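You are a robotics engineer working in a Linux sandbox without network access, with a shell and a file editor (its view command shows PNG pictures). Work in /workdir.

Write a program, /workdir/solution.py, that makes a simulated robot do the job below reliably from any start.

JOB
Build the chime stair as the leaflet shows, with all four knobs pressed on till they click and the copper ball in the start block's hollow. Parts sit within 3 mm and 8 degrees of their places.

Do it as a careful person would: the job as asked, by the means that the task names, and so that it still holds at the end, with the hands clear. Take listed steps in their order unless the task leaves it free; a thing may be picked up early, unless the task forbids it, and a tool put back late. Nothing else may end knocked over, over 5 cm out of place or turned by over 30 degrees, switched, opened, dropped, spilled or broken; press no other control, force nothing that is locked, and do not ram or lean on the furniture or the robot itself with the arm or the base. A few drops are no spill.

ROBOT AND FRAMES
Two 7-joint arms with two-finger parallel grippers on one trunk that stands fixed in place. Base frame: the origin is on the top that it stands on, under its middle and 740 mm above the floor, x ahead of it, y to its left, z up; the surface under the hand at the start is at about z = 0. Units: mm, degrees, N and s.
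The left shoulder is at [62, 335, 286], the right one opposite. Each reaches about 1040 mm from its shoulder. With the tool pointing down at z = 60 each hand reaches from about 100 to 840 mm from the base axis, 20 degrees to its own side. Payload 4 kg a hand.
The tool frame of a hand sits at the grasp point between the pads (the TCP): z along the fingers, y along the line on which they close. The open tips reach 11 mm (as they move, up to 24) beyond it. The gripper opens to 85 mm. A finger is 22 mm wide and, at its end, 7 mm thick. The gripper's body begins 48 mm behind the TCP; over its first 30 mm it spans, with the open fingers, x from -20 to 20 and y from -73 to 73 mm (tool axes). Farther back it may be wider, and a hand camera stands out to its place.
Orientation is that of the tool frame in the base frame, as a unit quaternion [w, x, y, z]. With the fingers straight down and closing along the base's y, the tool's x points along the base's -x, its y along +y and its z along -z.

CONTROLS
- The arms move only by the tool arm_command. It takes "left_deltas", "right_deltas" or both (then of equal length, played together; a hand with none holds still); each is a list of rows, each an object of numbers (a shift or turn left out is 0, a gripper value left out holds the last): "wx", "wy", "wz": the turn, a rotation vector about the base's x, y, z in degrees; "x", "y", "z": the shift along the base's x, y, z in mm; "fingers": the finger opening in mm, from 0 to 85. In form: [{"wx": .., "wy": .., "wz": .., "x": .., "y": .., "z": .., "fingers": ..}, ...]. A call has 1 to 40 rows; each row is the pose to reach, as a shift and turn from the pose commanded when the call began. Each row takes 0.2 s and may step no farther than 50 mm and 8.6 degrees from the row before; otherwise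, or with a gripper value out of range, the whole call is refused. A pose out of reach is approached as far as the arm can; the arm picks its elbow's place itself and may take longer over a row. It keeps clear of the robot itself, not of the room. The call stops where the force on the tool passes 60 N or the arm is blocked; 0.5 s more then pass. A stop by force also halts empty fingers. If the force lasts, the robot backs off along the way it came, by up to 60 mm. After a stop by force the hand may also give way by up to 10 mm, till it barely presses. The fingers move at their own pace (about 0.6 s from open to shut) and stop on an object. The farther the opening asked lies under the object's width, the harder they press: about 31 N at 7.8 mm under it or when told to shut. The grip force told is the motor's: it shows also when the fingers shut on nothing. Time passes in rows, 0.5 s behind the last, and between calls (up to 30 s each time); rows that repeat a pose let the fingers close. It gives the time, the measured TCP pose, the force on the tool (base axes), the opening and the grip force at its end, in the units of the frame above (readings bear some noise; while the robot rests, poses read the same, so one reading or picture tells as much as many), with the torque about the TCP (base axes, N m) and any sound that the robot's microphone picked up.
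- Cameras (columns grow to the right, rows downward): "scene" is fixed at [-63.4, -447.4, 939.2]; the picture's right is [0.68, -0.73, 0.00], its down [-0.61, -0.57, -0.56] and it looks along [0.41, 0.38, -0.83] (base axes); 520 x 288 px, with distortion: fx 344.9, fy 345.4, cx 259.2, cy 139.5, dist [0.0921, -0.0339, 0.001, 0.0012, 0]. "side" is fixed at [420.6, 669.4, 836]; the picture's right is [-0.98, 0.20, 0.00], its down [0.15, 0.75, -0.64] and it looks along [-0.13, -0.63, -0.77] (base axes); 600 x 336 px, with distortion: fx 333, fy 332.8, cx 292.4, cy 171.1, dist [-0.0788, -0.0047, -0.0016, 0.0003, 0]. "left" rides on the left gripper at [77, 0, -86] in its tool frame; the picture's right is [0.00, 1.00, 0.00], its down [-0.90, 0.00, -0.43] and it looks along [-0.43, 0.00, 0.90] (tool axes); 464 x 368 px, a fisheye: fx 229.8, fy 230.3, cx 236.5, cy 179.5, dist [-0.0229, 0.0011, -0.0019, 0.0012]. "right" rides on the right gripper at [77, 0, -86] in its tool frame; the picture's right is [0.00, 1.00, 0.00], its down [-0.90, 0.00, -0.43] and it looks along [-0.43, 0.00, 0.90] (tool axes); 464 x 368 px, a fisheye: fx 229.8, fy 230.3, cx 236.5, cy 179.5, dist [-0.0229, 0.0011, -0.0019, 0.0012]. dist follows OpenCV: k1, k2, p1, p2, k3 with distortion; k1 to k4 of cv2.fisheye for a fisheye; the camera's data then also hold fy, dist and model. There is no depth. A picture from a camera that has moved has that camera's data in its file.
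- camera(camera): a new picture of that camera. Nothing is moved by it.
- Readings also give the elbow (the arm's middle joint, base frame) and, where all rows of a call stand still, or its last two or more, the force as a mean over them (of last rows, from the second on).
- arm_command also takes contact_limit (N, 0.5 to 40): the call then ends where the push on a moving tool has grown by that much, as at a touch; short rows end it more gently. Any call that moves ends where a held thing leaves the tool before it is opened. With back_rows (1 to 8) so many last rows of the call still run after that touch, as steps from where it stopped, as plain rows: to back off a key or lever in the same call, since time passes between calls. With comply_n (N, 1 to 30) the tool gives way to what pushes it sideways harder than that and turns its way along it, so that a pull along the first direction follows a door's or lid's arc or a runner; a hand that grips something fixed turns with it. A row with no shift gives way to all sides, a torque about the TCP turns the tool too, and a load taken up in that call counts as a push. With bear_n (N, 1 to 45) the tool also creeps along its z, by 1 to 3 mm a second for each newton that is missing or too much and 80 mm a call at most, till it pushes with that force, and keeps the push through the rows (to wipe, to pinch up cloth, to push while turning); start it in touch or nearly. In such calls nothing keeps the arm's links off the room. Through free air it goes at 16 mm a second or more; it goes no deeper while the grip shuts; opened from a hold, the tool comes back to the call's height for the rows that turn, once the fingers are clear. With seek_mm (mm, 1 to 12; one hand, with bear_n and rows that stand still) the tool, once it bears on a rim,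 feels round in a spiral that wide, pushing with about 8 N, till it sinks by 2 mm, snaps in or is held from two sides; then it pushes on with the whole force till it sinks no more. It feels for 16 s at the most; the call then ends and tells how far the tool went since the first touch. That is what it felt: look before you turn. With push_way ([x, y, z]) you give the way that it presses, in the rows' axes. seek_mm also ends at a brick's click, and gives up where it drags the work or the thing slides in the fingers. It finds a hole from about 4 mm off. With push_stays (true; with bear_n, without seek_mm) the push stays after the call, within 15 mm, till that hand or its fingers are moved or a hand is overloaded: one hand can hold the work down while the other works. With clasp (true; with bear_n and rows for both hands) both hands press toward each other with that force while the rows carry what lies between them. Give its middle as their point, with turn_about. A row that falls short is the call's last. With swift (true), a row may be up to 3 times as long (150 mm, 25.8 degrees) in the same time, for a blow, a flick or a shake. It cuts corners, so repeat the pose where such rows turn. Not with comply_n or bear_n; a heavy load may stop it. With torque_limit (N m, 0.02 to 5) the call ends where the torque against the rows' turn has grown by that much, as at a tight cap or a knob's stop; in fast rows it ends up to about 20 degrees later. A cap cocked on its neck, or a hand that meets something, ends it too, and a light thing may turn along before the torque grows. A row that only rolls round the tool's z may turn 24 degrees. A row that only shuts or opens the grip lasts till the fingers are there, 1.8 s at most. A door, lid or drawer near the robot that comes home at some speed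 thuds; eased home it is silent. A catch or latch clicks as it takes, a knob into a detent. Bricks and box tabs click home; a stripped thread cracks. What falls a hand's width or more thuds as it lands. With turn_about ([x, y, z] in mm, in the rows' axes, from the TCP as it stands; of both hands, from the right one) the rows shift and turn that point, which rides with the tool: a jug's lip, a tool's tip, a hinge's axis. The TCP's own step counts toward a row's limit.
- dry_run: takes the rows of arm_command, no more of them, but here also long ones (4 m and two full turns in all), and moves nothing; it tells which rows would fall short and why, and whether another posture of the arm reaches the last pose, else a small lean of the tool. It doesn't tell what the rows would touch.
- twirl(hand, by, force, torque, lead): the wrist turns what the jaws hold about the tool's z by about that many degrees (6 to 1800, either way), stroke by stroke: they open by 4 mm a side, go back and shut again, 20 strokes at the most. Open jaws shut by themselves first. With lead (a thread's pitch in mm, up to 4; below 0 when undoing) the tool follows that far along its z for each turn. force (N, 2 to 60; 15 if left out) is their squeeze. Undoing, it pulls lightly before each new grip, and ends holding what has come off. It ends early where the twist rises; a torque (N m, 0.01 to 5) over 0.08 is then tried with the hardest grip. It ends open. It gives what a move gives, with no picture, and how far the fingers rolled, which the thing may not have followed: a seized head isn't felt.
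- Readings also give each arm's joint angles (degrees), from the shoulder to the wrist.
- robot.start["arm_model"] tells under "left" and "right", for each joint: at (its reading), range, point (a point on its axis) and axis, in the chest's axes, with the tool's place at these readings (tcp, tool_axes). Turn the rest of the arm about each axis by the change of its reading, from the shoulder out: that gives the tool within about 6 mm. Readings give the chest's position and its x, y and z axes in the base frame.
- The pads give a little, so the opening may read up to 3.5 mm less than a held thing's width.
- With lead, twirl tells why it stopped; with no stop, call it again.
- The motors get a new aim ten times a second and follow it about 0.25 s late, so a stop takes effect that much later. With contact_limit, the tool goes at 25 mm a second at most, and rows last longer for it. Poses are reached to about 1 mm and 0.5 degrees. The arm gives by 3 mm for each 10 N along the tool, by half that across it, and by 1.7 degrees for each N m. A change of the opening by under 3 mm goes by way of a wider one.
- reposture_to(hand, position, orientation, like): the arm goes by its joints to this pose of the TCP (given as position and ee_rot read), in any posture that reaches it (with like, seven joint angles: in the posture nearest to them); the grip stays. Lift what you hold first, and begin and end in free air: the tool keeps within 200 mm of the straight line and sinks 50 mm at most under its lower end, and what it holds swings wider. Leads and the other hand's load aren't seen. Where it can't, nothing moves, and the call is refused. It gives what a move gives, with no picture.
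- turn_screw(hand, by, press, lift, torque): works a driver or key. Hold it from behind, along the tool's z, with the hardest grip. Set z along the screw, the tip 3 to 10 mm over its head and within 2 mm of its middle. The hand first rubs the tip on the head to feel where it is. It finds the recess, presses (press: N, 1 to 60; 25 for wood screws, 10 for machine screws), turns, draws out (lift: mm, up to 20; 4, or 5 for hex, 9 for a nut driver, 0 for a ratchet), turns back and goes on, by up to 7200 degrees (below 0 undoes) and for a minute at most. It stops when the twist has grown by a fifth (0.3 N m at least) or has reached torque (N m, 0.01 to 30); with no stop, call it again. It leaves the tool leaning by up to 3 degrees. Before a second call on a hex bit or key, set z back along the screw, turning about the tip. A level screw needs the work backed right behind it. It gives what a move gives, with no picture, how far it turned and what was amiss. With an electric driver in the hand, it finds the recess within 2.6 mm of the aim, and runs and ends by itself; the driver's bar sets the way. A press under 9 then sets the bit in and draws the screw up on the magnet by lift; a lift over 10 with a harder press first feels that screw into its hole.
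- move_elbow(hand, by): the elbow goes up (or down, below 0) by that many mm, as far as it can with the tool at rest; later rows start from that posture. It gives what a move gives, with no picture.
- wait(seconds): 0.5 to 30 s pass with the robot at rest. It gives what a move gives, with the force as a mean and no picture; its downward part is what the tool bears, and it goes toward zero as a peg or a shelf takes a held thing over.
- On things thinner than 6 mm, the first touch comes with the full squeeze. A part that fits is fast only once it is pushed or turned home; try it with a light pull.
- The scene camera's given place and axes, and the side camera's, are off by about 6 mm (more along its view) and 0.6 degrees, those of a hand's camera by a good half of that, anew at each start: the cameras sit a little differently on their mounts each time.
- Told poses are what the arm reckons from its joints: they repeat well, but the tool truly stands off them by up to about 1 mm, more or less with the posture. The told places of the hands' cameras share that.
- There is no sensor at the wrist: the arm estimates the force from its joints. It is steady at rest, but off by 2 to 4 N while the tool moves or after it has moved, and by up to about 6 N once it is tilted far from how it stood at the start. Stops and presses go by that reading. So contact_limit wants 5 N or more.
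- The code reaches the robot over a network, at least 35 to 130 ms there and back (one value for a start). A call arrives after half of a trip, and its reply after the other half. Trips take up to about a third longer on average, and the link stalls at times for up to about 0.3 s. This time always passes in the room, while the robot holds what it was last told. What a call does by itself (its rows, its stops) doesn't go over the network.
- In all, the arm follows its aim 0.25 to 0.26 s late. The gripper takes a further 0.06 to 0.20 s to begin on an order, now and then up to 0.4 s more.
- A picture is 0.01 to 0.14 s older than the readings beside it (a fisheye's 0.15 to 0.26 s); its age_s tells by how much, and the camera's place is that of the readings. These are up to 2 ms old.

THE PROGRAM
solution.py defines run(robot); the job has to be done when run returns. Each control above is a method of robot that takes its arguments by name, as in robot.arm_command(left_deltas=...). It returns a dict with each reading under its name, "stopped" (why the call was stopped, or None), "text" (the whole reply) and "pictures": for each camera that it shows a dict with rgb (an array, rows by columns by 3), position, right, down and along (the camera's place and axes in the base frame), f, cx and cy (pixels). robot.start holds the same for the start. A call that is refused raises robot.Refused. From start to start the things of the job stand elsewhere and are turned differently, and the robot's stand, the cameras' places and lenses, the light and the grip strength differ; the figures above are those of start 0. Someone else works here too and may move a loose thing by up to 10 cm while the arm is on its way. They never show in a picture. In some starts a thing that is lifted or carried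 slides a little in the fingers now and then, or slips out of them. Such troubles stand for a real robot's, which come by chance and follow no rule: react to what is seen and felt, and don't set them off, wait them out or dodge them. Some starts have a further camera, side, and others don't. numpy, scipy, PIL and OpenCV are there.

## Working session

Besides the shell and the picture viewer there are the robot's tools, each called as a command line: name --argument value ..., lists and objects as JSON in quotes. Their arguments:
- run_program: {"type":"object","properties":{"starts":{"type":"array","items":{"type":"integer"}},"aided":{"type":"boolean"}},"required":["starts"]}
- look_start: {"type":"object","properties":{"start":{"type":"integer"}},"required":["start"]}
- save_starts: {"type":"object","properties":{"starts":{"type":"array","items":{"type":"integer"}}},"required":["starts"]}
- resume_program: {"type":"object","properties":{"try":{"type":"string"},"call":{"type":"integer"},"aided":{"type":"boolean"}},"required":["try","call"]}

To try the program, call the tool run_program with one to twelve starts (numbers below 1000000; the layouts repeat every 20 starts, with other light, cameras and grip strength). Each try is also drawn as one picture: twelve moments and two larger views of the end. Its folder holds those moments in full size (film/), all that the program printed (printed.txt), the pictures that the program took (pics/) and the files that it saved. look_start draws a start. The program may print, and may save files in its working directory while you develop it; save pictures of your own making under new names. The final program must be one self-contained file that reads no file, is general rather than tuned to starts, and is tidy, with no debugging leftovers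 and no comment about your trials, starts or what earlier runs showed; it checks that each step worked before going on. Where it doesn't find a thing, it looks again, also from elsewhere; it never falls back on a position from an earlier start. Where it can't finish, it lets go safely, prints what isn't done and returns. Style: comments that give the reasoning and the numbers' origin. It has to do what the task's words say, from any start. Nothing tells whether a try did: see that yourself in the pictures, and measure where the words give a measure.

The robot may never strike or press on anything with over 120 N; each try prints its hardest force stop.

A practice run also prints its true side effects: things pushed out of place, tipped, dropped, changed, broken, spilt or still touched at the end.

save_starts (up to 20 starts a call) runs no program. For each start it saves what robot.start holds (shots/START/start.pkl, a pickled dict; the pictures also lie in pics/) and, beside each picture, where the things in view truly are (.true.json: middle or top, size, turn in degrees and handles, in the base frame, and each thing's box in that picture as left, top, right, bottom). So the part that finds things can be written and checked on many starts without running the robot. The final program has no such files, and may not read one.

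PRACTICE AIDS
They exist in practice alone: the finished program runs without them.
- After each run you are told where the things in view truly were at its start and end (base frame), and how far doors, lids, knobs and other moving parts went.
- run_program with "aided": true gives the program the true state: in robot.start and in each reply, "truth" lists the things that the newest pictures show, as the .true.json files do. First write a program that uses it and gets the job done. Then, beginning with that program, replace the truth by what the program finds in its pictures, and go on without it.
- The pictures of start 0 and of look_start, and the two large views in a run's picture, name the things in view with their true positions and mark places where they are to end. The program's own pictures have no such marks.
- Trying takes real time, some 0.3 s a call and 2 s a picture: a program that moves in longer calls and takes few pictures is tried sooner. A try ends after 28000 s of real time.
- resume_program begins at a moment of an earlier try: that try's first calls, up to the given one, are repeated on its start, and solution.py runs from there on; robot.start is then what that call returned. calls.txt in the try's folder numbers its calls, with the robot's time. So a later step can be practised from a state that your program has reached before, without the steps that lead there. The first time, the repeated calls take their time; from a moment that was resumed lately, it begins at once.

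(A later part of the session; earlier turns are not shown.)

```bash
cd /workdir; cat src/i_job.py src/y_dev.py; ls runs | tail -30
```

```text
# ---------------------------------------------------------------- the job

TRIES = 14              # for each part; each detour and each turning over counts as one


class Builder(Finder):

    # ---- taking a part

    def sight(self, arm, part, turns=False):
        """Measure a part anew from where the hand is. Somebody may have moved it."""
        scene, view, before = self.scene, arm.look(), part.T
        part.last_seen, others = before, scene.everything(part)
        if part.strayed:
            part.views.append(view)
            T = scene.locate(part, before)
            share = T is not None  #DBG
        else:
            share, T = scene.refit(part.shape, before, [view], others, turns=turns)
            T = T if share > SEEN else None
        note('sight', part.name, round(float(share), 2), *([] if T is None else [numbers(inv(before) @ T), numbers(T)]))  #DBG
        shown(view, [(part.shape, before if T is None else T)], others)  #DBG
        if T is None and view.is_screened(part.shape, before, Solids(others)):
            return
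        part.T = T
        if T is None:
            if part.strayed or not scene.spot(part, [view], centre=before[:2, 3], radius=130):
                scene.ruled_out.append((part.name, before))
            raise Trouble('it is not where it was')
        if apart(T, before) > 8 or turned(T, before) > 8:
            raise Trouble('it lies otherwise than it seemed')
        if isinstance(part, Bar) and not part.strayed:
            mark = view.shade(part.spots, T @ part.faces[0], Solids(others))
            part.mark = part.mark if mark is None else mark

    @staticmethod
    def grasp(arm, part, goal, away, grip, put):
        """Come in against the direction `away` till the tool is at `goal`, and grip."""
        arm.move(pose(*(part.rise - 3) * away) @ goal)
        if not arm.descend(goal, step=3):
            arm.trim(goal[:3, 3], within=0.8)
        arm.fingers(grip.width - SQUEEZE)
        if not arm.holds(grip, slack=1.2):
            arm.fingers(grip.width + OPEN_BY)
            raise Trouble('the grip missed')
        # The pads centre it and turn it square; along them it stays where it was. A round part
        # is from now on thought of as turned to suit the grip with which it is put in place.
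        x, _, z, _, wy, _ = numbers(inv(arm.T) @ goal)
        miss, waist = pose(x, 0, z, wy=wy), part.waist * Z
        part.held = miss @ inv(put.T)
        part.held[:3, 3] += apply(miss @ inv(grip.T), waist) - apply(part.held, waist)
        part.T, part.grip, part.taken, part.views, arm.load = None, put, part.held, [], part

    def take(self, arm, part, grip, put):
        part.takes.append((arm, grip, part.T))
        self.travel(arm, backed(part.T @ grip.T, part.rise + 40), grip.width + OPEN_BY)
        self.sight(arm, part, turns=isinstance(part, EndPiece))
        arm.descend(backed(part.T @ grip.T, part.rise))
        self.sight(arm, part)
        goal = part.T @ grip.T
        part.takes[-1] = (arm, grip, part.T)
        if arm.room_to_grip(goal, grip, self.obstacles(arm, part)) < 0.3:
            raise Trouble('the fingers have no room')
        self.grasp(arm, part, goal, way_up(goal), grip, put)
        arm.glide(16 * Z, step=4)

    def hand_over(self, giver, meeting, grip):
        """The other hand measures the part, which may have slid down, and takes it with `grip`."""
        scene, taker, part = self.scene, self.other(giver), giver.load
        self.travel(giver, meeting @ inv(part.held))
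        T, views = giver.T @ part.held, []
        start = T @ grip.T @ pose(z=-REACH_IN)
        self.travel(taker, start, grip.width + OPEN_BY)
        others = scene.everything() + [(hand_shape(round(giver.gap)), giver.T)]
        try:
            for back in (REACH_IN, part.rise + 10):
                taker.descend(T @ grip.T @ pose(z=-back))
                views.append(taker.look())
                starts = [pose(*slid * giver.T[:3, 2]) @ T for slid in (0, 6, 12)]
                share, found = max((scene.refit(part.shape, guess, views, others, IN_HAND, False)
                                    for guess in starts), key=by_first)
                note('in hand', round(share, 2), numbers(inv(T) @ found))  #DBG
                shown(views[-1], [(part.shape, found)], others)  #DBG
                if share < SEEN:
                    raise Trouble('the other hand does not see it')
                T = found
            self.grasp(taker, part, T @ grip.T, -(T @ grip.T)[:3, 2], grip, grip)
        except Trouble:
            taker.move(start)
            raise
        giver.let_go(-giver.T[:3, 2])
        return taker

    def set_down(self, arm, place, grip):
        """Lower the held part till it or a finger tip touches, and let go."""
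        part, goal = arm.load, place @ grip.T
        goal[:3, 3] += apply(place, part.waist * Z) - apply(goal @ part.held, part.waist * Z)
        self.travel(arm, goal)
        arm.move(raised(goal, 16), step=5, contact_limit=10)
        arm.trim(raised(goal, 16)[:3, 3], within=0.6)
        arm.move(raised(goal, -2), step=1.2, contact_limit=7)
        part.T = part.last_seen = pose(*(arm.T - goal)[:2, 3]) @ place
        arm.let_go(way_up(goal))

    # ---- building a part in

    def find_stair(self, view, part, T):
        """The stair's pose as the arm has to reckon it in this posture; `part` is at T."""
        scene, stair = self.scene, self.scene.stair(part)
        others = scene.around() + [(part.shape, T)]
        work = Guess(scene.base, WORK)
        best = (*fit([view], [(stair, work)], others), work.T)
        note('stair', round(best[0], 2), work.strayed())  #DBG
        if best[0] < SEEN:                  # the base lies loose, and may have been shifted
            for T in view.sweep(base_shape(), scene.base[:2, 3], 120, 0):
                share, T = scene.refit(stair, T, [view], others, WORK)
                note('stair elsewhere', round(share, 2), numbers(inv(scene.base) @ T))  #DBG
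                best = max(best, (share - 0.1, T), key=by_first)
        if best[0] < 0.3:
            raise Trouble('the stair was lost from sight')
        before, scene.base = scene.base, levelled(best[1], 0)
        if apart(scene.base, before) > 8 or turned(scene.base, before) > 4:
            raise Trouble('the stair has been moved')
        return best[1]

    def line_up(self, arm):
        """Measure the held part and the stair in one picture. Gives the pose of the part's seat.
        The part may have slid down in the fingers, or swung between them. One picture hardly
        shows its distance, so the guesses go back to how it was taken, lest errors add up."""
        scene, part, view = self.scene, arm.load, arm.look()
        T, last = view.tool @ part.taken, view.tool @ part.held
        work = self.find_stair(view, part, last)
        others = scene.around() + [(scene.stair(), work)]
        pads = inv(part.taken) @ pose(z=tip_reach(arm.gap) - 8)
        turn = 0.1 if isinstance(part, Round) else 1
        so_far = numbers(inv(T @ pads) @ last @ pads)

        def trial(slid, swung):
            guess = Guess(raised(T @ pads @ pose(wy=swung) @ inv(pads), -slid),
                          (0.6, 0.5, 2, 0.3 * turn, 3 * turn, 0.3 * turn), pads)
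            share, = fit([view], [(part.shape, guess)], others, reaches=(6, 4, 2.5, 1.5, 1.5))
            return share - 0.04 * (abs(slid - so_far[2]) > 2.5 or abs(swung - so_far[4]) > 4), guess.T

        trials = [trial(slid, so_far[4] * (abs(so_far[4]) > 4)) for slid in range(0, 26, 4)
                  if so_far[2] - 6 < slid < so_far[2] + 14 or not slid]
        if max(share for share, _ in trials) < SEEN + 0.1 and not isinstance(part, Round):
            trials += [trial(slid, swung) for slid in range(0, 25, 6) for swung in range(-14, 15, 7)]
        share, found = max(trials, key=by_first)
        note('line_up', round(share, 2), 'load', numbers(inv(T @ pads) @ found @ pads), 'off', numbers(inv(work @ part.target()) @ found))  #DBG
        shown(view, [(scene.stair(), work), (part.shape, found)], scene.around())  #DBG
        part.held = inv(view.tool) @ found
        return work @ part.target()

    def insert(self, arm, attempt):
        """Bring the held part down into its seat. Tells whether it went in."""
        part = arm.load
        seat = self.line_up(arm)
        above = raised(seat, part.lead + 2)
        arm.move(above @ inv(part.held))
        arm.trim(above[:3, 3], part.held[:3, 3])

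        def height():
            return (arm.T @ part.held)[2, 3] - seat[2, 3]

        # Where the fingers have no room at the seat they stop short; else it is pushed home.
        drop = height() + 2
        if part.grip.short:
            drop = min(drop, arm.T[2, 3] - (seat @ part.grip.T)[2, 3] - part.grip.short)
        end = max(0, height() - drop)
        note('aligned', numbers(inv(seat) @ arm.T @ part.held), 'end', round(end, 1))  #DBG
        arm.glide(-drop * Z, step=1.2, contact_limit=7)
        note('descended', numbers(inv(seat) @ arm.T @ part.held))  #DBG
        # With one end on a rim it stops half as high as with both. The height is good to 2 mm.
        entered = end + np.clip((part.lead - end) / 2, 1.5, 2 + attempt / 2)
        # Feeling round drags the loose base along, so it comes only after two plain tries.
        if attempt > 1 and height() > entered and not arm.clicked:
            arm.command(np.zeros((2, 6)), bear_n=10, seek_mm=3, push_way=[0, 0, -1])
            note('sought', numbers(inv(seat) @ arm.T @ part.held))  #DBG
        if not isinstance(part, Knob):
            return height() < entered
        if not arm.clicked and height() < part.lead - 2:
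            arm.glide(-(height() + 6) * Z, step=1.2, contact_limit=25)
        return arm.clicked

    def build_in(self, arm):
        scene, part = self.scene, arm.load
        seat = scene.base @ part.target()
        self.travel(arm, raised(seat, part.lead + 20) @ inv(part.held))
        arm.descend(raised(self.line_up(arm), part.lead + 6) @ inv(part.held))
        if not any(self.insert(arm, attempt) for attempt in range(5)):
            part.strayed = True             # it may not be the way round that it seemed
            raise Trouble('it would not go in')
        try:
            part.seat = part.target()
            arm.let_go(Z)
            if not self.inspect(arm, part):
                raise Trouble('it is not seated')
        except Trouble:
            part.seat, part.last_seen, part.strayed = None, seat, True
            raise

    def press(self, arm, part, seat):
        """Press a part home with the closed fingers. Tells by how much it stands too high."""
        skin, solids = hand_shape(0).skin, Solids([(part.shape, seat)])
        goal = arm.T.copy()
        goal[:3, 3] += apply(seat, part.crown) + 15 * Z - apply(arm.T, tip_reach(0) * Z)
        while solids.clearance(apply(goal, skin), 1) > 0.1:
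            goal = raised(goal, -0.2)
        if not arm.move(raised(goal, 14), fingers=0, step=5, contact_limit=10):
            arm.glide(-17 * Z, step=1.2, contact_limit=7)
        height = arm.T[2, 3] - goal[2, 3]
        note('felt', arm.T[:3, 3] - goal[:3, 3], arm.force)  #DBG
        arm.glide(55 * Z, step=12, fingers=part.grip.width + OPEN_BY)
        return height

    def looks_seated(self, part, view):
        """See whether a part is in its place, and just where: the next ones go by that."""
        scene, target = self.scene, part.target()
        work = self.find_stair(view, part, scene.base @ target)
        # What has been pressed is known to be down; the others may stand with one end on a rim.
        guess = Guess(work @ target, (1, 1, 0.3, 0.1, 0.1, 1) if part.crown else (1, 1, 2, 1, 2, 1))
        share, = fit([view], [(part.shape, guess)], scene.around() + [(scene.stair(part), work)])
        note('inspect', part.name, round(share, 2), guess.strayed())  #DBG
        shown(view, [(scene.stair(part), work), (part.shape, guess.T)], scene.around())  #DBG
        miss = apply(guess.T, part.shape.skin) - apply(work @ target, part.shape.skin)
        if share < 0.4 or np.abs(miss).max() > 2.5:
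            return False
        part.seat = levelled(inv(work) @ guess.T, target[2, 3])
        return True

    def inspect(self, arm, part):
        """A knob has proved itself by its click. In doubt, look again from elsewhere."""
        if isinstance(part, Knob):
            return True
        seat = self.scene.base @ part.seat
        if part.crown is not None and abs(self.press(arm, part, seat)) > 2:
            return False
        return (self.looks_seated(part, arm.look())
                or any(self.looks_seated(part, view) for view in self.view_from(*seat[:2, 3])))

    # ---- the whole

    def put_back(self):
        """A part that is still held goes back to where it was taken from. One that has changed
        hands goes to a free place, or else to where it was at first."""
        for arm in self.arms:
            if part := arm.load:
                taker, grip, place = part.takes[-1]
                if taker is not arm:
                    grip = part.grip
                    place = next(Planner(self, part).landings(arm, grip, 0), part.takes[0][2])
                self.set_down(arm, place, grip)

    def advance(self, part):
        """Make the next move with a part."""
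        self.put_back()
        if part.T is None:
            self.search(part)
        _, arm, take, put, place, meeting = plan = Planner(self, part).plan()
        note('plan', part.name, arm.side, round(plan.cost, 1), numbers(take.T), take.tag, *([] if meeting is None else ['meeting', numbers(meeting)]), None if place is None else numbers(place))  #DBG
        self.take(arm, part, take, put if meeting is None else take)
        if meeting is not None:
            arm = self.hand_over(arm, meeting, put)
        if place is None:
            self.build_in(arm)
        else:
            self.set_down(arm, place, take)

    def install(self, part):
        for _ in range(TRIES):
            try:
                self.advance(part)
            except Trouble as trouble:
                print(f'The {part.name}: {trouble}.')
                note('TROUBLE', part.name, trouble)  #DBG
            if part.seat is not None:
                return
        raise Trouble(f'the {part.name} could not be built in')

    def build(self):
        scene, ball = self.scene, self.scene.ball
        self.survey()
        for part in scene.parts:
            if part.seat is not None: continue  #DBG
            checkpoint(self, part)  #DBG
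            self.install(part)
        # The hollow is shallow, and the later steps may have shaken the ball out of it.
        seat = scene.base @ ball.seat
        if not all(self.looks_seated(ball, view) for view in self.view_from(*seat[:2, 3])):
            ball.seat, ball.last_seen, ball.strayed = None, seat, True
            self.install(ball)

    def finish(self):
        for step in (self.put_back, lambda: self.park(self.left), lambda: self.park(self.right)):
            try:
                step()
            except Trouble as trouble:
                print(f'While clearing the hands: {trouble}.')
        missing = [part.name for part in self.scene.parts if part.seat is None]
        print('Not built in: ' + ', '.join(missing) if missing else 'The chime stair is built.')


def run(robot):
    builder = Builder(robot)
    try:
        builder.build()
    except Trouble as trouble:
        print(f'Stopping: {trouble}.')
    builder.finish()


# ================= development hooks (not part of the final program)
import time, pickle, os, traceback, copy
np.set_printoptions(suppress=True, linewidth=250, precision=2)
DEV = dict(log=None, calls=0, t0=time.time(), n=0, time=0, offline=False)
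def note(*a):
    if DEV['log'] is not None: print(*[str(x).replace('np.float64', '') for x in a], file=DEV['log'], flush=True)
def log(arm, r):
    DEV['time'] = r['time_s']
    extra = [l for l in r['text'].split('\n') if l and not l.startswith(('time_s', 'left_', 'right_', 'chest', 'stopped in row'))]
    extra = [l for l in extra if 'joints allow' not in l]
    note('   #%d t%.0f/%.0f' % (DEV['calls'], r['time_s'], time.time() - DEV['t0']), arm.side[0], arm.T[:3, 3].round(1), 'F', arm.force.round(1), 'gap', arm.gap, 'q', np.round(r[arm.side + '_joint angles']).astype(int), 'STOP ' + r['stopped'][:90] if r.get('stopped') else '', ' | '.join(extra)[:330] if DEV['calls'] else '')
def keep(view, arm, picture):
    DEV['n'] += 1; view.number = DEV['n']; view.raw = dict(picture=dict(picture), tcp=arm.T[:3, 3].copy(), gap=arm.gap, side=arm.side)
    view.raw['picture'] = {k: np.array(v) if k == 'rgb' else v for k, v in picture.items()}
    note('   view', view.number)
    pickle.dump(dict(view.raw, mount=arm.mount.T, truth=DEV.get('truth')), open('view_%03d.pkl' % view.number, 'wb'))
def shown(view, placed, others):
    if DEV['log'] is not None and not DEV['offline']:
        flat = lambda L: [(s.edges if e else None, s.solids, getattr(s, 'radius', 0), s.convex, T) for (s, T), e in L]
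        pickle.dump(dict(placed=flat((p, 1) for p in placed), others=flat((p, 0) for p in others)), open('shown_%03d.pkl' % view.number, 'wb'))
def state_of(b):
    s = b.scene; flat = lambda L: [(sh.solids, T) for sh, T in L]
    return dict(base=s.base, corner=s.corner, fixtures=flat(s.fixtures), trays=flat(s.trays), ruled_out=s.ruled_out, mounts=[a.mount.T for a in b.arms], busy=next((a.side for a in b.arms if not a.parked), None),
                parts=[{k: v for k, v in vars(p).items() if isinstance(v, (np.ndarray, int, float, bool, type(None)))} for p in s.parts], calls=DEV['calls'], n=DEV['n'])
def restore(b, d):
    s = b.scene
    def shape(solids): sh = Shape(); sh.solids = solids; return sh
    s.base, s.corner, s.ruled_out = d['base'], d['corner'], d['ruled_out']
    s.fixtures, s.trays = ([(shape(a), T) for a, T in d[k]] for k in ('fixtures', 'trays'))
    for a, T in zip(b.arms, d['mounts']): a.mount = Guess(T, [.3] * 3 + [.05] * 3)
    for p, v in zip(s.parts, d['parts']): vars(p).update({k: v[k] for k in ('T', 'seat', 'last_seen')})
    for a in b.arms: a.parked = a.side != d['busy']
    DEV['calls'] = d['calls']; DEV['n'] = d['n']
class Enough(Exception): pass
def checkpoint(b, part):
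    k = b.scene.parts.index(part); note('=====', k, part.name, 'call', DEV['calls'], 't', DEV['time'])
    pickle.dump(state_of(b), open('state_%02d.pkl' % k, 'wb'))
    if k >= CONFIG.get('until', 99): raise Enough()
class Counting:
    def __init__(s, r): s.r = r; s.start = r.start; s.Refused = r.Refused
    def __getattr__(s, n):
        def f(**k):
            DEV['calls'] += 1; r = getattr(s.r, n)(**k)
            if n == 'camera' and 'truth' in r: DEV['truth'] = r['truth']
            return r
        return f
_run = run
def run(robot):
    DEV['log'] = open('log.txt', 'w')
    try:
        if 'state' in CONFIG:
            def survey(b):
                t, d = min(CONFIG['state'], key=lambda e: abs(e[0] - robot.start['time_s'])); note('resumed', t, robot.start['time_s']); restore(b, pickle.loads(d))
            Builder.survey = survey
        _run(Counting(robot))
    except Enough: pass
    except Exception:
        note(traceback.format_exc()); print(traceback.format_exc()[-600:])
    note('END', DEV['time'], time.time() - DEV['t0']); DEV['log'].close()

011_start26
011_start27
011_start28
011_start29
011_start30
011_start31
012_start12
012_start14
012_start15
012_start17
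012_start18
012_start19
013_start40
013_start41
013_start42
013_start43
013_start44
013_start45
014_start51
014_start52
014_start53
014_start54
014_start55
014_start56
014_start57
014_start58
014_start59
014_start62
014_start63
014_start68
```

```bash
cd /workdir; cat dev/t.py dev/lg.py dev/brief.py dev/ed.py dev/t_fall.py; cat dev/build.py
```

```text
import sys,glob,json,time,pickle; sys.path.insert(0,'/workdir/dev')
for f in sorted(glob.glob('/workdir/src/[a-y]_*.py')): exec(compile(open(f).read(),f,'exec'))
CONFIG={}
from PIL import Image
from truths import truth
np.set_printoptions(suppress=True,linewidth=180,precision=2)
def loadpic(f):
    d=json.load(open(f[:-4]+'.json')); d['rgb']=np.array(Image.open(f).convert('RGB')); return d
def save(a,name='a',k=1):
    im=Image.fromarray(np.clip(a,0,255).astype(np.uint8))
    if k!=1: im=im.resize((int(im.width*k),int(im.height*k)),Image.LANCZOS)
    im.save('/workdir/pics/'+name+'.png')
def mont(ims,cols):
    H=max(i.shape[0] for i in ims); W=max(i.shape[1] for i in ims); rows=(len(ims)+cols-1)//cols
    M=np.zeros((H*rows,W*cols,3),np.uint8)
    for k,i in enumerate(ims): M[(k//cols)*H:(k//cols)*H+i.shape[0],(k%cols)*W:(k%cols)*W+i.shape[1]]=np.clip(i,0,255)
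    return M
def toolpose(rep,side):
    q=rep[side+'_ee_rot']; T=np.eye(4); T[:3,:3]=Rotation.from_quat([*q[1:],q[0]]).as_matrix(); T[:3,3]=rep[side+'_position']; return T
def views(run,mounts=None,gap=85):
    import re,os
    fs=[f for f in sorted(glob.glob(f'/workdir/runs/{run}/pics/*.png')) if not f.split('/')[-1].startswith('000_') and f.endswith(('left.png','right.png'))]
    mounts=mounts or {s:Guess(np.eye(4),[4]*3+[.5]*3) for s in ('left','right')}; out=[]; P=[]
    if run[:3] in ('005','006'):
        num=lambda t:np.array([float(x) for x in t.split()])
        for l in open(f'/workdir/runs/{run}/log.txt'):
            m=re.match(r'(.) (post|to \[(.*?)\]) err \[(.*?)\]',l)
            if m: P.append((num(m[3]) if m[3] else np.array([370,230 if m[1]=='l' else -230,260]))+num(m[4]))
        P=[P[k] for k in [0,1,2,3,4,5,6,8,10,11,12,13,15]]
    for i,f in enumerate(fs):
        p=loadpic(f); s=f.split('_')[-1][:-4]; A=np.array([p['right'],p['down'],p['along']]).T
        v=View(p,P[i] if P else p['position']-A@CAMERA[:3,:3].T@CAMERA[:3,3],mounts[s],gap); v.side=s; v.file=f; out.append(v)
    return out
def calviews(s):
    cal=pickle.load(open('/workdir/dev/cal.pkl','rb'))[s]
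    return views(SURVEY[s] if s else '003_start0',{k:Guess(cal[i],[.3]*3+[.05]*3) for i,k in enumerate(('left','right'))}),cal
def rgb_of(v): return np.sqrt(v.light*255).round().astype(np.uint8)
def overlay(v,placed,k=3,pad=12,reach=1.5,others=(),crop=True,mask=False):
    pts=[]
    for i,(sh,T) in enumerate(placed):
        P,n,o,w=v.find_edges(sh,T,Solids([*others,*placed[:i],*placed[i+1:]]),reach); pts+=list(zip(v.project(P),o,w))
    uv=np.array([p[0] for p in pts]).reshape(-1,2)
    lo,hi=(np.clip(uv.min(0)-pad,0,[463,367]).astype(int),np.clip(uv.max(0)+pad,0,[464,368]).astype(int)) if crop and len(uv) else (np.array([0,0]),np.array([464,368]))
    im=rgb_of(v)
    if mask: im[(cv2.morphologyEx(v.free,cv2.MORPH_GRADIENT,np.ones((2,2),np.uint8))>0)]=(255,255,0)
    if k<0: k=-k/max(hi-lo)
    im=cv2.resize(im[lo[1]:hi[1],lo[0]:hi[0]],None,fx=k,fy=k,interpolation=cv2.INTER_CUBIC)
    for p,o,w in pts: cv2.circle(im,tuple(np.round((p-lo+.5)*k-.5).astype(int).tolist()),1,(0,0,255) if w<.25 else (0,255,255) if abs(o)<.7 else (255,0,0),-1)
    return im
def grid(v,T,u0,u1,v0,v1,k=6,tick=10):
    u,w=np.meshgrid(np.arange(u0,u1,1/k),np.arange(v1,v0,-1/k)); im=v.sample(rgb_of(v),v.project(apply(T,np.dstack([u,w,0*u]))),cv2.INTER_CUBIC); ov=im.copy()
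    for a in range(int(np.ceil(u0/tick))*tick,int(u1)+1,tick): cv2.line(ov,(int((a-u0)*k),0),(int((a-u0)*k),9999),(0,255,255)); cv2.putText(im,str(a),(int((a-u0)*k)+1,10),0,.35,(255,0,0))
    for a in range(int(np.ceil(v0/tick))*tick,int(v1)+1,tick): cv2.line(ov,(0,int((v1-a)*k)),(9999,int((v1-a)*k)),(0,255,255)); cv2.putText(im,str(a),(1,int((v1-a)*k)-2),0,.35,(255,0,0))
    return (im*.8+ov*.2).astype(np.uint8)
SURVEY={int(r.split('start')[1]):r.split('/')[-1] for r in glob.glob('/workdir/runs/00[56]_*')}
def rv(run,n):
    d=pickle.load(open(f'/workdir/runs/{run}/view_{n:03d}.pkl','rb')); v=View(d['picture'],d['tcp'],Guess(d['mount'],[.3]*3+[.05]*3),d['gap']); v.side=d['side']; v.number=n; return v
def rshown(run,n):
    d=pickle.load(open(f'/workdir/runs/{run}/shown_{n:03d}.pkl','rb')); out=[]
    for key in ('placed','others'):
        L=[]
        for e,so,r,c,T in d[key]:
            s=Sphere(r,COPPER) if r else Shape(convex=c); s.solids=so
            if e is not None: s.edges=e
            L.append((s,T))
        out.append(L)
    return out
def show(run,ns,cols=2,k=1.4,crop=False,raw=False):
    import os; ims=[]
    for n in ns:
        v=rv(run,n)
        if not raw and os.path.exists(f'/workdir/runs/{run}/shown_{n:03d}.pkl'):
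            P,O=rshown(run,n); im=overlay(v,P,k=k,others=O,crop=crop)
        else: im=cv2.resize(rgb_of(v),None,fx=abs(k) if k>0 else 1,fy=abs(k) if k>0 else 1,interpolation=cv2.INTER_CUBIC)
        cv2.putText(im,str(n),(4,16),0,.6,(255,0,255),2); ims.append(im)
    save(mont(ims,cols))
import sys,re
f=sys.argv[1]; f=f if '/' in f else '/workdir/runs/%s/log.txt'%f
a=int(sys.argv[2]) if len(sys.argv)>2 else 0; b=int(sys.argv[3]) if len(sys.argv)>3 else a; mode=sys.argv[4] if len(sys.argv)>4 else 's'
k=-1
for l in open(f):
    l=l.rstrip()
    if l.startswith('====='): k=int(l.split()[1])
    if not a<=k<=b: continue
    l=re.sub(r' +',' ',l).replace('[ ','[').replace(' ]',']').replace('stopped in row','row').replace('the force on the tool changed by as much as was asked','LIMIT')
    if mode=='s' and (l.startswith(('cmd',' view','swing')) or l.startswith(' #') and 'STOP' not in l and len(l.split(']')[-1])<3): continue
    if mode=='m': l=re.sub(r'q \[.*?\]','',l)
    print(l[:int(sys.argv[5]) if len(sys.argv)>5 else 230])
import sys,re,glob
def n(s): return [float(x) for x in s.split()]
runs=[r.split('/')[-1] for a in sys.argv[1:] if a!='-q' for r in sorted(glob.glob('/workdir/runs/'+a+('*' if '_' not in a else '')),key=lambda r:int(r.split('start')[-1]))]
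for run in runs:
    out=''
    for l in open(f'/workdir/runs/{run}/log.txt'):
        B=[x for x in re.findall(r'\[([-\d. e]+)\]',l)]; w=l.split()
        sh=lambda: (re.search(r' (-?\d\.\d+|0) ',l.strip()+' ') or [0,'?'])[1].lstrip('0')
        if l.startswith('====='): out+='\n'+w[1]+' '+w[2][:6]
        elif l.startswith('calibrated'): out+=' cal%.2f'%float(w[1])
        elif l.startswith('plan'): out+=' '+('L' if ' left ' in l else 'R')+('' if l.strip().endswith('None') else '(detour)')
        elif l.startswith('sight'): out+=' s'+sh()
        elif l.startswith('stair else'): out+=' E'+sh()
        elif l.startswith('stair'): out+=' w'+sh()
        elif l.startswith('line_up'):
            ld=n(B[0]); out+='/'+sh()+('<SLID %.1f,%.1f,%.1f r%.1f>'%(*ld[:3],ld[4]) if max(abs(x) for x in ld[:3])>1.5 or abs(ld[4])>2 else '')
        elif l.startswith('aligned'): end=float(w[-1])
        elif l.startswith('descended'): o=n(B[0]); out+=' D%.1f'%(o[2]-end)
        elif l.startswith(('sought','pressed')): o=n(B[0]); out+=' %s%.1f'%(w[0][:4].upper(),o[2])
        elif l.startswith('felt'): out+=' F%.1f'%n(B[0])[2]
        elif l.startswith('inspect'): out+='/i'+sh()
        elif l.startswith('ball at'): out+=' ball'+sh()
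        elif l.startswith('TROUBLE'): out+=' !'+l[8:].strip()[-30:]+'!'
        elif l.startswith('END'): out+=' END %.0f/%.0f'%(float(w[1]),float(w[2]))
        elif l.startswith('Traceback'): out+=' !TRACEBACK!'
        if 'left the tool' in l: out+=' <LEFT TOOL>'
        if re.search('heard',l): out+=' <'+l.split('heard:')[1].strip()[:14]+'>'
    L=out.split('\n')
    if '-q' in sys.argv: L=[l for i,l in enumerate(L) if i==0 or re.search(r'!|SLID|LEFT|thud| E\.|detour|D.*D[-\d]|END',l)]
    print(run,'\n   '.join(L))
def sub(p,a,b,c=1):
    p='/workdir/src/'+p; s=open(p).read(); assert a in s,(p,a[:80]); open(p,'w').write(s.replace(a,b,c))
def between(p,a,z,b):
    p='/workdir/src/'+p; s=open(p).read(); i=s.index(a); j=s.index(z,i) if z else len(s); open(p,'w').write(s[:i]+b+s[j:])
exec(open('/workdir/dev/t.py').read())
from drops import drops
class Fake:
    def __init__(s): s.start=pickle.load(open('/workdir/shots/0/start.pkl','rb'))
def builder(run,k):
    b=Builder(Fake()); restore(b,pickle.load(open(f'/workdir/runs/{run}/state_{k:02d}.pkl','rb'))); return b
cases=[(d['run'],0,d['k'],d['views'],d['truth']) for d in drops()]
cases+=[('011_start23',8,8,[61,62],None),('011_start30',8,8,[57,58],None),('011_start25',12,12,[80,79],None),('011_start28',2,2,[24,25],None),('011_start23',6,6,[44,45],None)]
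if __name__=='__main__':
  ims=[]; DEV['offline']=True
  if 'v' in sys.argv: DEV['log']=sys.stdout
  for i,(run,st,k,ns,t) in enumerate(cases):
    if [a for a in sys.argv[1:] if a.isdigit()] and str(i) not in sys.argv: continue
    b=builder(run,st); sc=b.scene; p=sc.parts[k]; V=[rv(run,n) for n in ns]; t0=time.time()
    if p.faces and p.mark is None:
        n=ns[0]-(1 if run[:3]=='012' else 2); p.mark=rv(run,n).shade(p.spots,rshown(run,n)[0][0][1]@p.faces[0],Solids([]))
    p.last_seen=p.T; p.T=None
    G=sc.glimpses(p,V[0],V[0].tool[:2,3],240); out='%d %s %s glimpses %s'%(i,run,p.name,[round(float(g[0]),2) for g in G[:3]]); T=G[0][1]
    for n in range(2,len(V)+1):
        p.views=V[:n]; T=sc.locate(p,T)
        if T is None: out+=' LOST'; break
        out+=' -> %s tilt %.0f'%(apply(T,p.shape.middle).round(),tilt(T))
    print(out,t and (t['centre'],t['tilt']),'%.0fs'%(time.time()-t0),flush=True)
    if T is not None: ims.append(overlay(V[-1],[(p.shape,T)],k=-210,others=sc.everything(p)))
  save(mont(ims,6))
import sys,glob,re
args=dict(a.split('=') for a in sys.argv[1:] if '=' in a); final='final' in sys.argv
src=''.join(open(f).read() for f in sorted(glob.glob('/workdir/src/[a-x]_*.py')))
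if final: src=''.join(l for l in src.splitlines(True) if '#DBG' not in l)
else:
    cfg={}
    if 'until' in args: cfg['until']=int(args['until'])
    if 'state' in args:      # state=RUN:K,RUN:K
        cfg['state']=[]
        for a in args['state'].split(','):
            r,k=a.split(':'); l=[l for l in open(f'/workdir/runs/{r}/log.txt') if l.startswith('===== %s '%k)][0].split()
            print(r,'call',l[-3],'t',l[-1]); cfg['state'].append((float(l[-1]),open(f'/workdir/runs/{r}/state_{int(k):02d}.pkl','rb').read()))
    src+=open('/workdir/src/y_dev.py').read()+'CONFIG = %r\n'%cfg
    if 'extra' in args: src+=open(args['extra']).read()
compile(src,'s','exec'); open('/workdir/solution.py','w').write(src); print(len(src.splitlines()),'lines')
```

```bash
cd /workdir; for s in 52 54; do echo == $s; grep -n -E "=====|TROUBLE|STOP|inspect|felt" runs/014_start$s/log.txt | cut -c1-200 | head -90; done
```

```text
== 52
92:===== 0 stringer call 34 t 91.9
148:   #61 t157/487 l [338.2  65.4  70. ] F [ 1.2 -0.4  1.1] gap 11.9 q [ 43  31   0 116   0  33 122] STOP stopped in row 6 (left hand): the force on the tool changed by as much as was asked; the c 
167:inspect stringer 0.8 [-0.25  0.05  0.4   0.18 -0.05  0.14]
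168:===== 1 stringer call 69 t 166.4
235:inspect stringer 0.81 [-0.5   0.14 -0.03 -0.03  0.19  0.04]
236:===== 2 purple bar call 101 t 211.1
303:   #133 t264/643 l [264.7   9.9  72.8] F [1.3 1.7 2.2] gap 0.0 q [ 60  38  -2 104   7  53  14] STOP stopped in row 16 (left hand): the force on the tool changed by as much as was asked; the  
304:felt [ 0.31 -0.2  -0.33] [1.3 1.7 2.2]
310:inspect purple bar 0.79 [ 0.25 -0.8  -0.04  0.02  0.    0.29]
311:===== 3 blue bar call 136 t 267.2
388:felt [-0.34  0.35 -0.41] [-2.1  0.9  5.6]
394:inspect blue bar 0.89 [ 0.25 -0.61 -0.12 -0.01  0.   -0.28]
395:===== 4 green bar call 175 t 330.8
465:   #208 t387/814 l [318.3  19.1  88.9] F [1.6 1.2 2.3] gap 0.0 q [54 38 -2 99  8 56 19] STOP stopped in row 16 (left hand): the force on the tool changed by as much as was asked; the  
466:felt [ 0.48 -0.43 -0.09] [1.6 1.2 2.3]
472:inspect green bar 0.82 [-0.11 -0.48 -0.07  0.02 -0.    0.31]
473:===== 5 yellow bar call 211 t 389.7
530:   #238 t436/874 l [342.7  30.7  94.9] F [2.3 0.6 2. ] gap 0.0 q [ 44  30  -3 111   2  39  32] STOP stopped in row 16 (left hand): the force on the tool changed by as much as was asked; the  
531:felt [-0.71  0.65 -0.21] [2.3 0.6 2. ]
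537:inspect yellow bar 0.83 [-0.51  0.45 -0.06  0.   -0.    0.22]
538:===== 6 orange bar call 241 t 438.5
555:TROUBLE orange bar the fingers have no room
607:   #274 t488/941 l [371.5  27.5  98.4] F [2.8 0.1 3.1] gap 22.0 q [49 40 -1 93  9 61 25] STOP stopped in row 13 (left hand): the force on the tool changed by as much as was asked; the  
616:   #278 t498/950 l [371.3  27.5 104.8] F [0.7 1.9 0.9] gap 0.0 q [48 39 -2 92 10 62 25] STOP stopped in row 16 (left hand): the force on the tool changed by as much as was asked; the  
617:felt [ 0.29 -0.66 -0.3 ] [0.7 1.9 0.9]
623:inspect orange bar 0.82 [-0.48 -0.51 -0.06  0.02 -0.    0.19]
624:===== 7 red bar call 281 t 500.8
680:   #308 t538/996 l [397.5  34.  112.3] F [1.8 0.5 3.7] gap 22.0 q [45 39 -2 91  9 62 29] STOP stopped in row 7 (left hand): the force on the tool changed by as much as was asked; the c 
698:   #316 t546/1007 l [398.   34.5 112.5] F [2.2 0.8 3. ] gap 22.0 q [44 38 -2 92  9 60 29] STOP stopped in row 7 (left hand): the force on the tool changed by as much as was asked; the c 
716:   #324 t555/1020 l [398.1  34.9 112.3] F [2.1 1.3 1.6] gap 22.0 q [44 38 -2 93  9 59 29] STOP stopped in row 8 (left hand): the force on the tool changed by as much as was asked; the c 
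719:   #325 t563/1039 l [397.4  37.1 101.8] F [0.2 1.2 1.6] gap 22.0 q [44 38 -2 94 10 58 29] STOP stopped in row 2 (left hand): it sank and bears again, or is held from two sides; the comm the left t
729:felt [-0.08 -0.22 -2.35] [0.8 2.1 2.4]
732:TROUBLE red bar it is not seated
773:TROUBLE red bar it lies otherwise than it seemed
836:   #371 t655/1155 r [395.5  38.6 118.5] F [-0.3 -0.1  2.7] gap 0.0 q [47 36  0 93  0 50 52] STOP stopped in row 10 (right hand): the force on the tool changed by as much as was asked; the 
837:felt [0.08 0.24 6.99] [-0.3 -0.1  2.7]
840:TROUBLE red bar it is not seated
955:   #418 t738/1253 l [396.4  31.5 120.8] F [1.9 1.4 1.8] gap 0.0 q [47 40 -1 88 10 66 27] STOP stopped in row 11 (left hand): the force on the tool changed by as much as was asked; the  
956:felt [ 0.19 -0.46  7.58] [1.9 1.4 1.8]
959:TROUBLE red bar it is not seated
1039:TROUBLE red bar the stair was lost from sight
1073:TROUBLE red bar it lies otherwise than it seemed
1144:   #493 t872/1427 l [397.1  31.6 120.5] F [0.9 2.1 2.3] gap 0.0 q [46 39 -1 89 10 65 28] STOP stopped in row 10 (left hand): the force on the tool changed by as much as was asked; the  
1145:felt [ 0.32 -0.48  7.4 ] [0.9 2.1 2.3]
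1148:TROUBLE red bar it is not seated
1189:TROUBLE red bar it lies otherwise than it seemed
1260:   #539 t958/1533 r [393.7  45.3 120.9] F [ 1.  -0.2  2. ] gap 0.0 q [55 43  0 80 12 67 39] STOP stopped in row 10 (right hand): the force on the tool changed by as much as was asked; the 
1261:felt [-0.12  0.34  7.59] [ 1.  -0.2  2. ]
1264:TROUBLE red bar it is not seated
1373:   #583 t1038/1631 l [396.7  31.1 120.5] F [1.1 2.3 2.5] gap 0.0 q [47 39 -1 88 11 66 27] STOP stopped in row 10 (left hand): the force on the tool changed by as much as was asked; the  
1374:felt [ 0.5  -0.65  7.11] [1.1 2.3 2.5]
1377:TROUBLE red bar it is not seated
1423:TROUBLE red bar it lies otherwise than it seemed
1494:   #631 t1148/1755 l [395.7  37.8 118.7] F [1.4 1.3 0.4] gap 0.0 q [ 42  31   1 103   1  46  39] STOP stopped in row 11 (left hand): the force on the tool changed by as much as was asked; the  
1495:felt [ 0.65 -0.34  7.39] [1.4 1.3 0.4]
1498:TROUBLE red bar it is not seated
1609:   #676 t1230/1846 r [395.3  39.3 118.9] F [0.5 1.3 1.2] gap 0.0 q [46 36 -2 92  2 51 50] STOP stopped in row 10 (right hand): the force on the tool changed by as much as was asked; the 
1610:felt [-0.28  0.39  7.79] [0.5 1.3 1.2]
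1613:TROUBLE red bar it is not seated
1678:   #706 t1296/1914 l [314.  225.7  33.1] F [0.7 1.4 3. ] gap 22.0 q [ 14  41  -1 116  -8  48  -8] STOP stopped in row 16 (left hand): the force on the tool changed by as much as was asked; the  
== 54
100:===== 0 stringer call 39 t 133.1
174:inspect stringer 0.79 [0.38 0.13 0.16 0.02 0.13 0.08]
175:===== 1 stringer call 74 t 186.2
244:inspect stringer 0.79 [-0.18 -0.09  0.33  0.07 -0.04 -0.16]
245:===== 2 purple bar call 107 t 229.9
318:   #142 t284/625 l [211.3 -39.8  73.1] F [-0.6 -0.9  2. ] gap 0.0 q [69 40 -2 99  7 55 11] STOP stopped in row 15 (left hand): the force on the tool changed by as much as was asked; the  
319:felt [ 0.1   0.25 -0.02] [-0.6 -0.9  2. ]
325:inspect purple bar 0.89 [ 0.1  -1.12 -0.07  0.02  0.    0.38]
326:===== 3 blue bar call 145 t 287.2
396:   #178 t343/697 r [238.7 -32.6  78.6] F [-1.4  0.5  1.7] gap 0.0 q [ 57  27  -2 123   1  29  33] STOP stopped in row 15 (right hand): the force on the tool changed by as much as was asked; the 
397:felt [-0.7   0.   -0.71] [-1.4  0.5  1.7]
403:inspect blue bar 0.86 [-0.67  0.09 -0.03  0.   -0.    0.21]
404:===== 4 green bar call 181 t 345.8
482:   #218 t405/781 l [264.9 -38.   88.8] F [ 1.5 -0.2  0.6] gap 0.0 q [63 39 -2 96  8 58 17] STOP stopped in row 16 (left hand): the force on the tool changed by as much as was asked; the  
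483:felt [-0.05  0.16 -0.2 ] [ 1.5 -0.2  0.6]
489:inspect green bar 0.89 [-0.67 -0.81 -0.12  0.02 -0.   -0.23]
490:===== 5 yellow bar call 221 t 407.5
553:   #251 t455/862 l [291.8 -31.6  95.1] F [-0.1 -0.5  2.6] gap 0.0 q [ 55  32  -2 108   2  40  29] STOP stopped in row 15 (left hand): the force on the tool changed by as much as was asked; the  
554:felt [ 0.27 -0.51 -0.21] [-0.1 -0.5  2.6]
560:inspect yellow bar 0.85 [-0.34  0.56 -0.08  0.   -0.   -0.01]
561:===== 6 orange bar call 254 t 457.7
628:   #286 t506/927 l [318.8 -36.4 105. ] F [-0.9  0.5  2.1] gap 0.0 q [58 40 -2 90  9 63 23] STOP stopped in row 16 (left hand): the force on the tool changed by as much as was asked; the  
629:felt [-0.03 -0.19 -0.17] [-0.9  0.5  2.1]
635:inspect orange bar 0.87 [ 0.13 -0.33 -0.1   0.02  0.    0.04]
636:===== 7 red bar call 289 t 508.5
694:   #317 t545/982 l [346.7 -35.2 110.8] F [ 0.3 -1.1  1.3] gap 22.0 q [56 41 -1 86  9 65 26] STOP stopped in row 8 (left hand): the force on the tool changed by as much as was asked; the c 
712:   #325 t554/995 l [346.9 -34.9 111.2] F [-0.3  0.1  1.5] gap 22.0 q [55 41 -2 87  8 64 26] STOP stopped in row 8 (left hand): the force on the tool changed by as much as was asked; the c 
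739:   #337 t571/1018 l [346.4 -34.1 112.5] F [ 0.1 -0.3  1.5] gap 0.0 q [54 40 -2 88  9 62 26] STOP stopped in row 16 (left hand): the force on the tool changed by as much as was asked; the  
740:felt [ 0.44 -0.2  -0.31] [ 0.1 -0.3  1.5]
746:inspect red bar 0.83 [-0.6  -0.25 -0.12  0.01 -0.   -0.09]
747:===== 8 start block call 340 t 574.0
803:   #367 t622/1079 l [383.4 -27.5  91.5] F [-1.2  1.8  1.7] gap 50.0 q [ 48  38   1  97   0  46 -50] STOP stopped in row 10 (left hand): the force on the tool changed by as much as was asked; the  
812:inspect start block 0.67 [ 0.15  0.19 -0.22  0.05  0.11 -0.09]
813:===== 9 end box call 371 t 625.7
941:   #433 t729/1212 r [173.8 -35.2  46.9] F [ 0.5 -1.4  0.9] gap 50.0 q [ 68  30   0 130  -2  20 116] STOP stopped in row 10 (right hand): the force on the tool changed by as much as was asked; the 
950:inspect end box 0.72 [-0.86 -0.12  0.33  0.25  1.36 -0.4 ]
951:===== 10 ball call 437 t 733.2
1006:inspect ball 0.53 [ 0.21  0.84 -0.83 -0.09  0.09  0.  ]
1007:===== 11 fence call 463 t 776.3
1074:   #495 t832/1335 r [280.  -15.9 110.9] F [-0.5 -1.5  1.4] gap 0.0 q [ 55  26   0 115   0  39 -52] STOP stopped in row 16 (right hand): the force on the tool changed by as much as was asked; the 
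1075:felt [0.42 0.29 0.29] [-0.5 -1.5  1.4]
1081:inspect fence 0.83 [-0.32  0.1   0.09 -0.   -0.01 -0.02]
1082:===== 12 fence call 498 t 835.0
1151:   #531 t892/1420 r [281.3 -48.5 110.9] F [-2.  -1.2  0.7] gap 0.0 q [ 52  24   0 119   0  37 -49] STOP stopped in row 15 (right hand): the force on the tool changed by as much as was asked; the 
1152:felt [ 0.58 -0.37  0.29] [-2.  -1.2  0.7]
1158:inspect fence 0.83 [-0.08 -0.22  0.1  -0.   -0.02 -0.22]
1159:===== 13 knob call 534 t 894.3
1225:===== 14 knob call 565 t 944.5
1287:   #595 t990/1564 r [382.4 -38.4 148.2] F [-0.7 -0.9  1.1] gap 14.8 q [44 37 -1 87  5 71 13] STOP stopped in row 7 (right hand): the force on the tool changed by as much as was asked; the  
1295:===== 15 knob call 598 t 995.9
1400:   #649 t1095/1728 r [181.3 -18.9  84.1] F [-0.4 -1.1  1.1] gap 14.8 q [ 68  25   0 125  -1  30 -58] STOP stopped in row 12 (right hand): the force on the tool changed by as much as was asked; th
1406:===== 16 knob call 651 t 1098.2
1453:TROUBLE knob the stair was lost from sight
1472:   #681 t1176/1876 r [ 428.5 -265.9   38.9] F [-0.7 -1.2 -0.2] gap 14.0 q [ 11  35   2 119  -2  27 -68] STOP stopped in row 12 (right hand): the force on the tool changed by as much as was asked;
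1531:TROUBLE knob the stair was lost from sight
1548:   #716 t1266/2015 r [ 430.  -268.5   37. ] F [-0.3 -1.2  1.5] gap 14.0 q [ 26  35   6 124  32  22  69] STOP stopped in row 14 (right hand): the force on the tool changed by as much as was asked;
1569:TROUBLE knob the fingers have no room
1584:TROUBLE knob the fingers have no room
1629:TROUBLE knob the stair was lost from sight
1646:   #761 t1442/2304 r [ 434.3 -287.8   41.5] F [-1.  -1.6 -0.5] gap 13.5 q [ -7  37  -2 117 -26  32 -58] STOP stopped in row 10 (right hand): the force on the tool changed by as much as was asked;
1664:TROUBLE knob it is not where it was
1708:TROUBLE knob the stair was lost from sight
1725:   #796 t1555/2523 r [ 431.9 -283.4   33.3] F [-1.  -0.6 -0.4] gap 13.5 q [  8  36   1 118  -2  27 -85] STOP stopped in row 17 (right hand): the force on the tool changed by as much as was asked;
1768:   #817 t1621/2625 r [226.4 -83.8 122.3] F [ 6.6 -7.7 -2.7] gap 14.0 q [ 58  16   0 129   4  34   4] STOP stopped (right hand): the held thing left the tool; the commanded pose is now the measure
1769:TROUBLE knob stopped (right hand): the held thing left the tool; the commanded pose is now the measured one
1786:   #825 t1638/2652 r [ 432.1 -288.    33.7] F [-1.4 -1.9 -1.7] gap 14.0 q [  6  35   0 120   0  25  84] STOP stopped in row 17 (right hand): the force on the tool changed by as much as was asked;
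1837:   #850 t1699/2748 r [224.9 -79.4 123.8] F [ 3.3 -3.8 -2.2] gap 16.5 q [ 62  17   2 128   6  37 -14] STOP stopped (right hand): the arm was blocked; the commanded pose is now the measured one sto
1838:TROUBLE knob stopped (right hand): the arm was blocked; the commanded pose is now the measured one
1855:   #858 t1716/2778 r [ 431.9 -291.7   36. ] F [-1.  -1.6 -2.1] gap 13.5 q [  6  35   0 120   1  25  84] STOP stopped in row 10 (right hand): the force on the tool changed by as much as was asked;
1876:TROUBLE knob the fingers have no room
1888:TROUBLE knob it is not where it was
1900:TROUBLE knob it is not where it was
1910:TROUBLE knob it is not where it was
1931:TROUBLE knob it is not where it was
```

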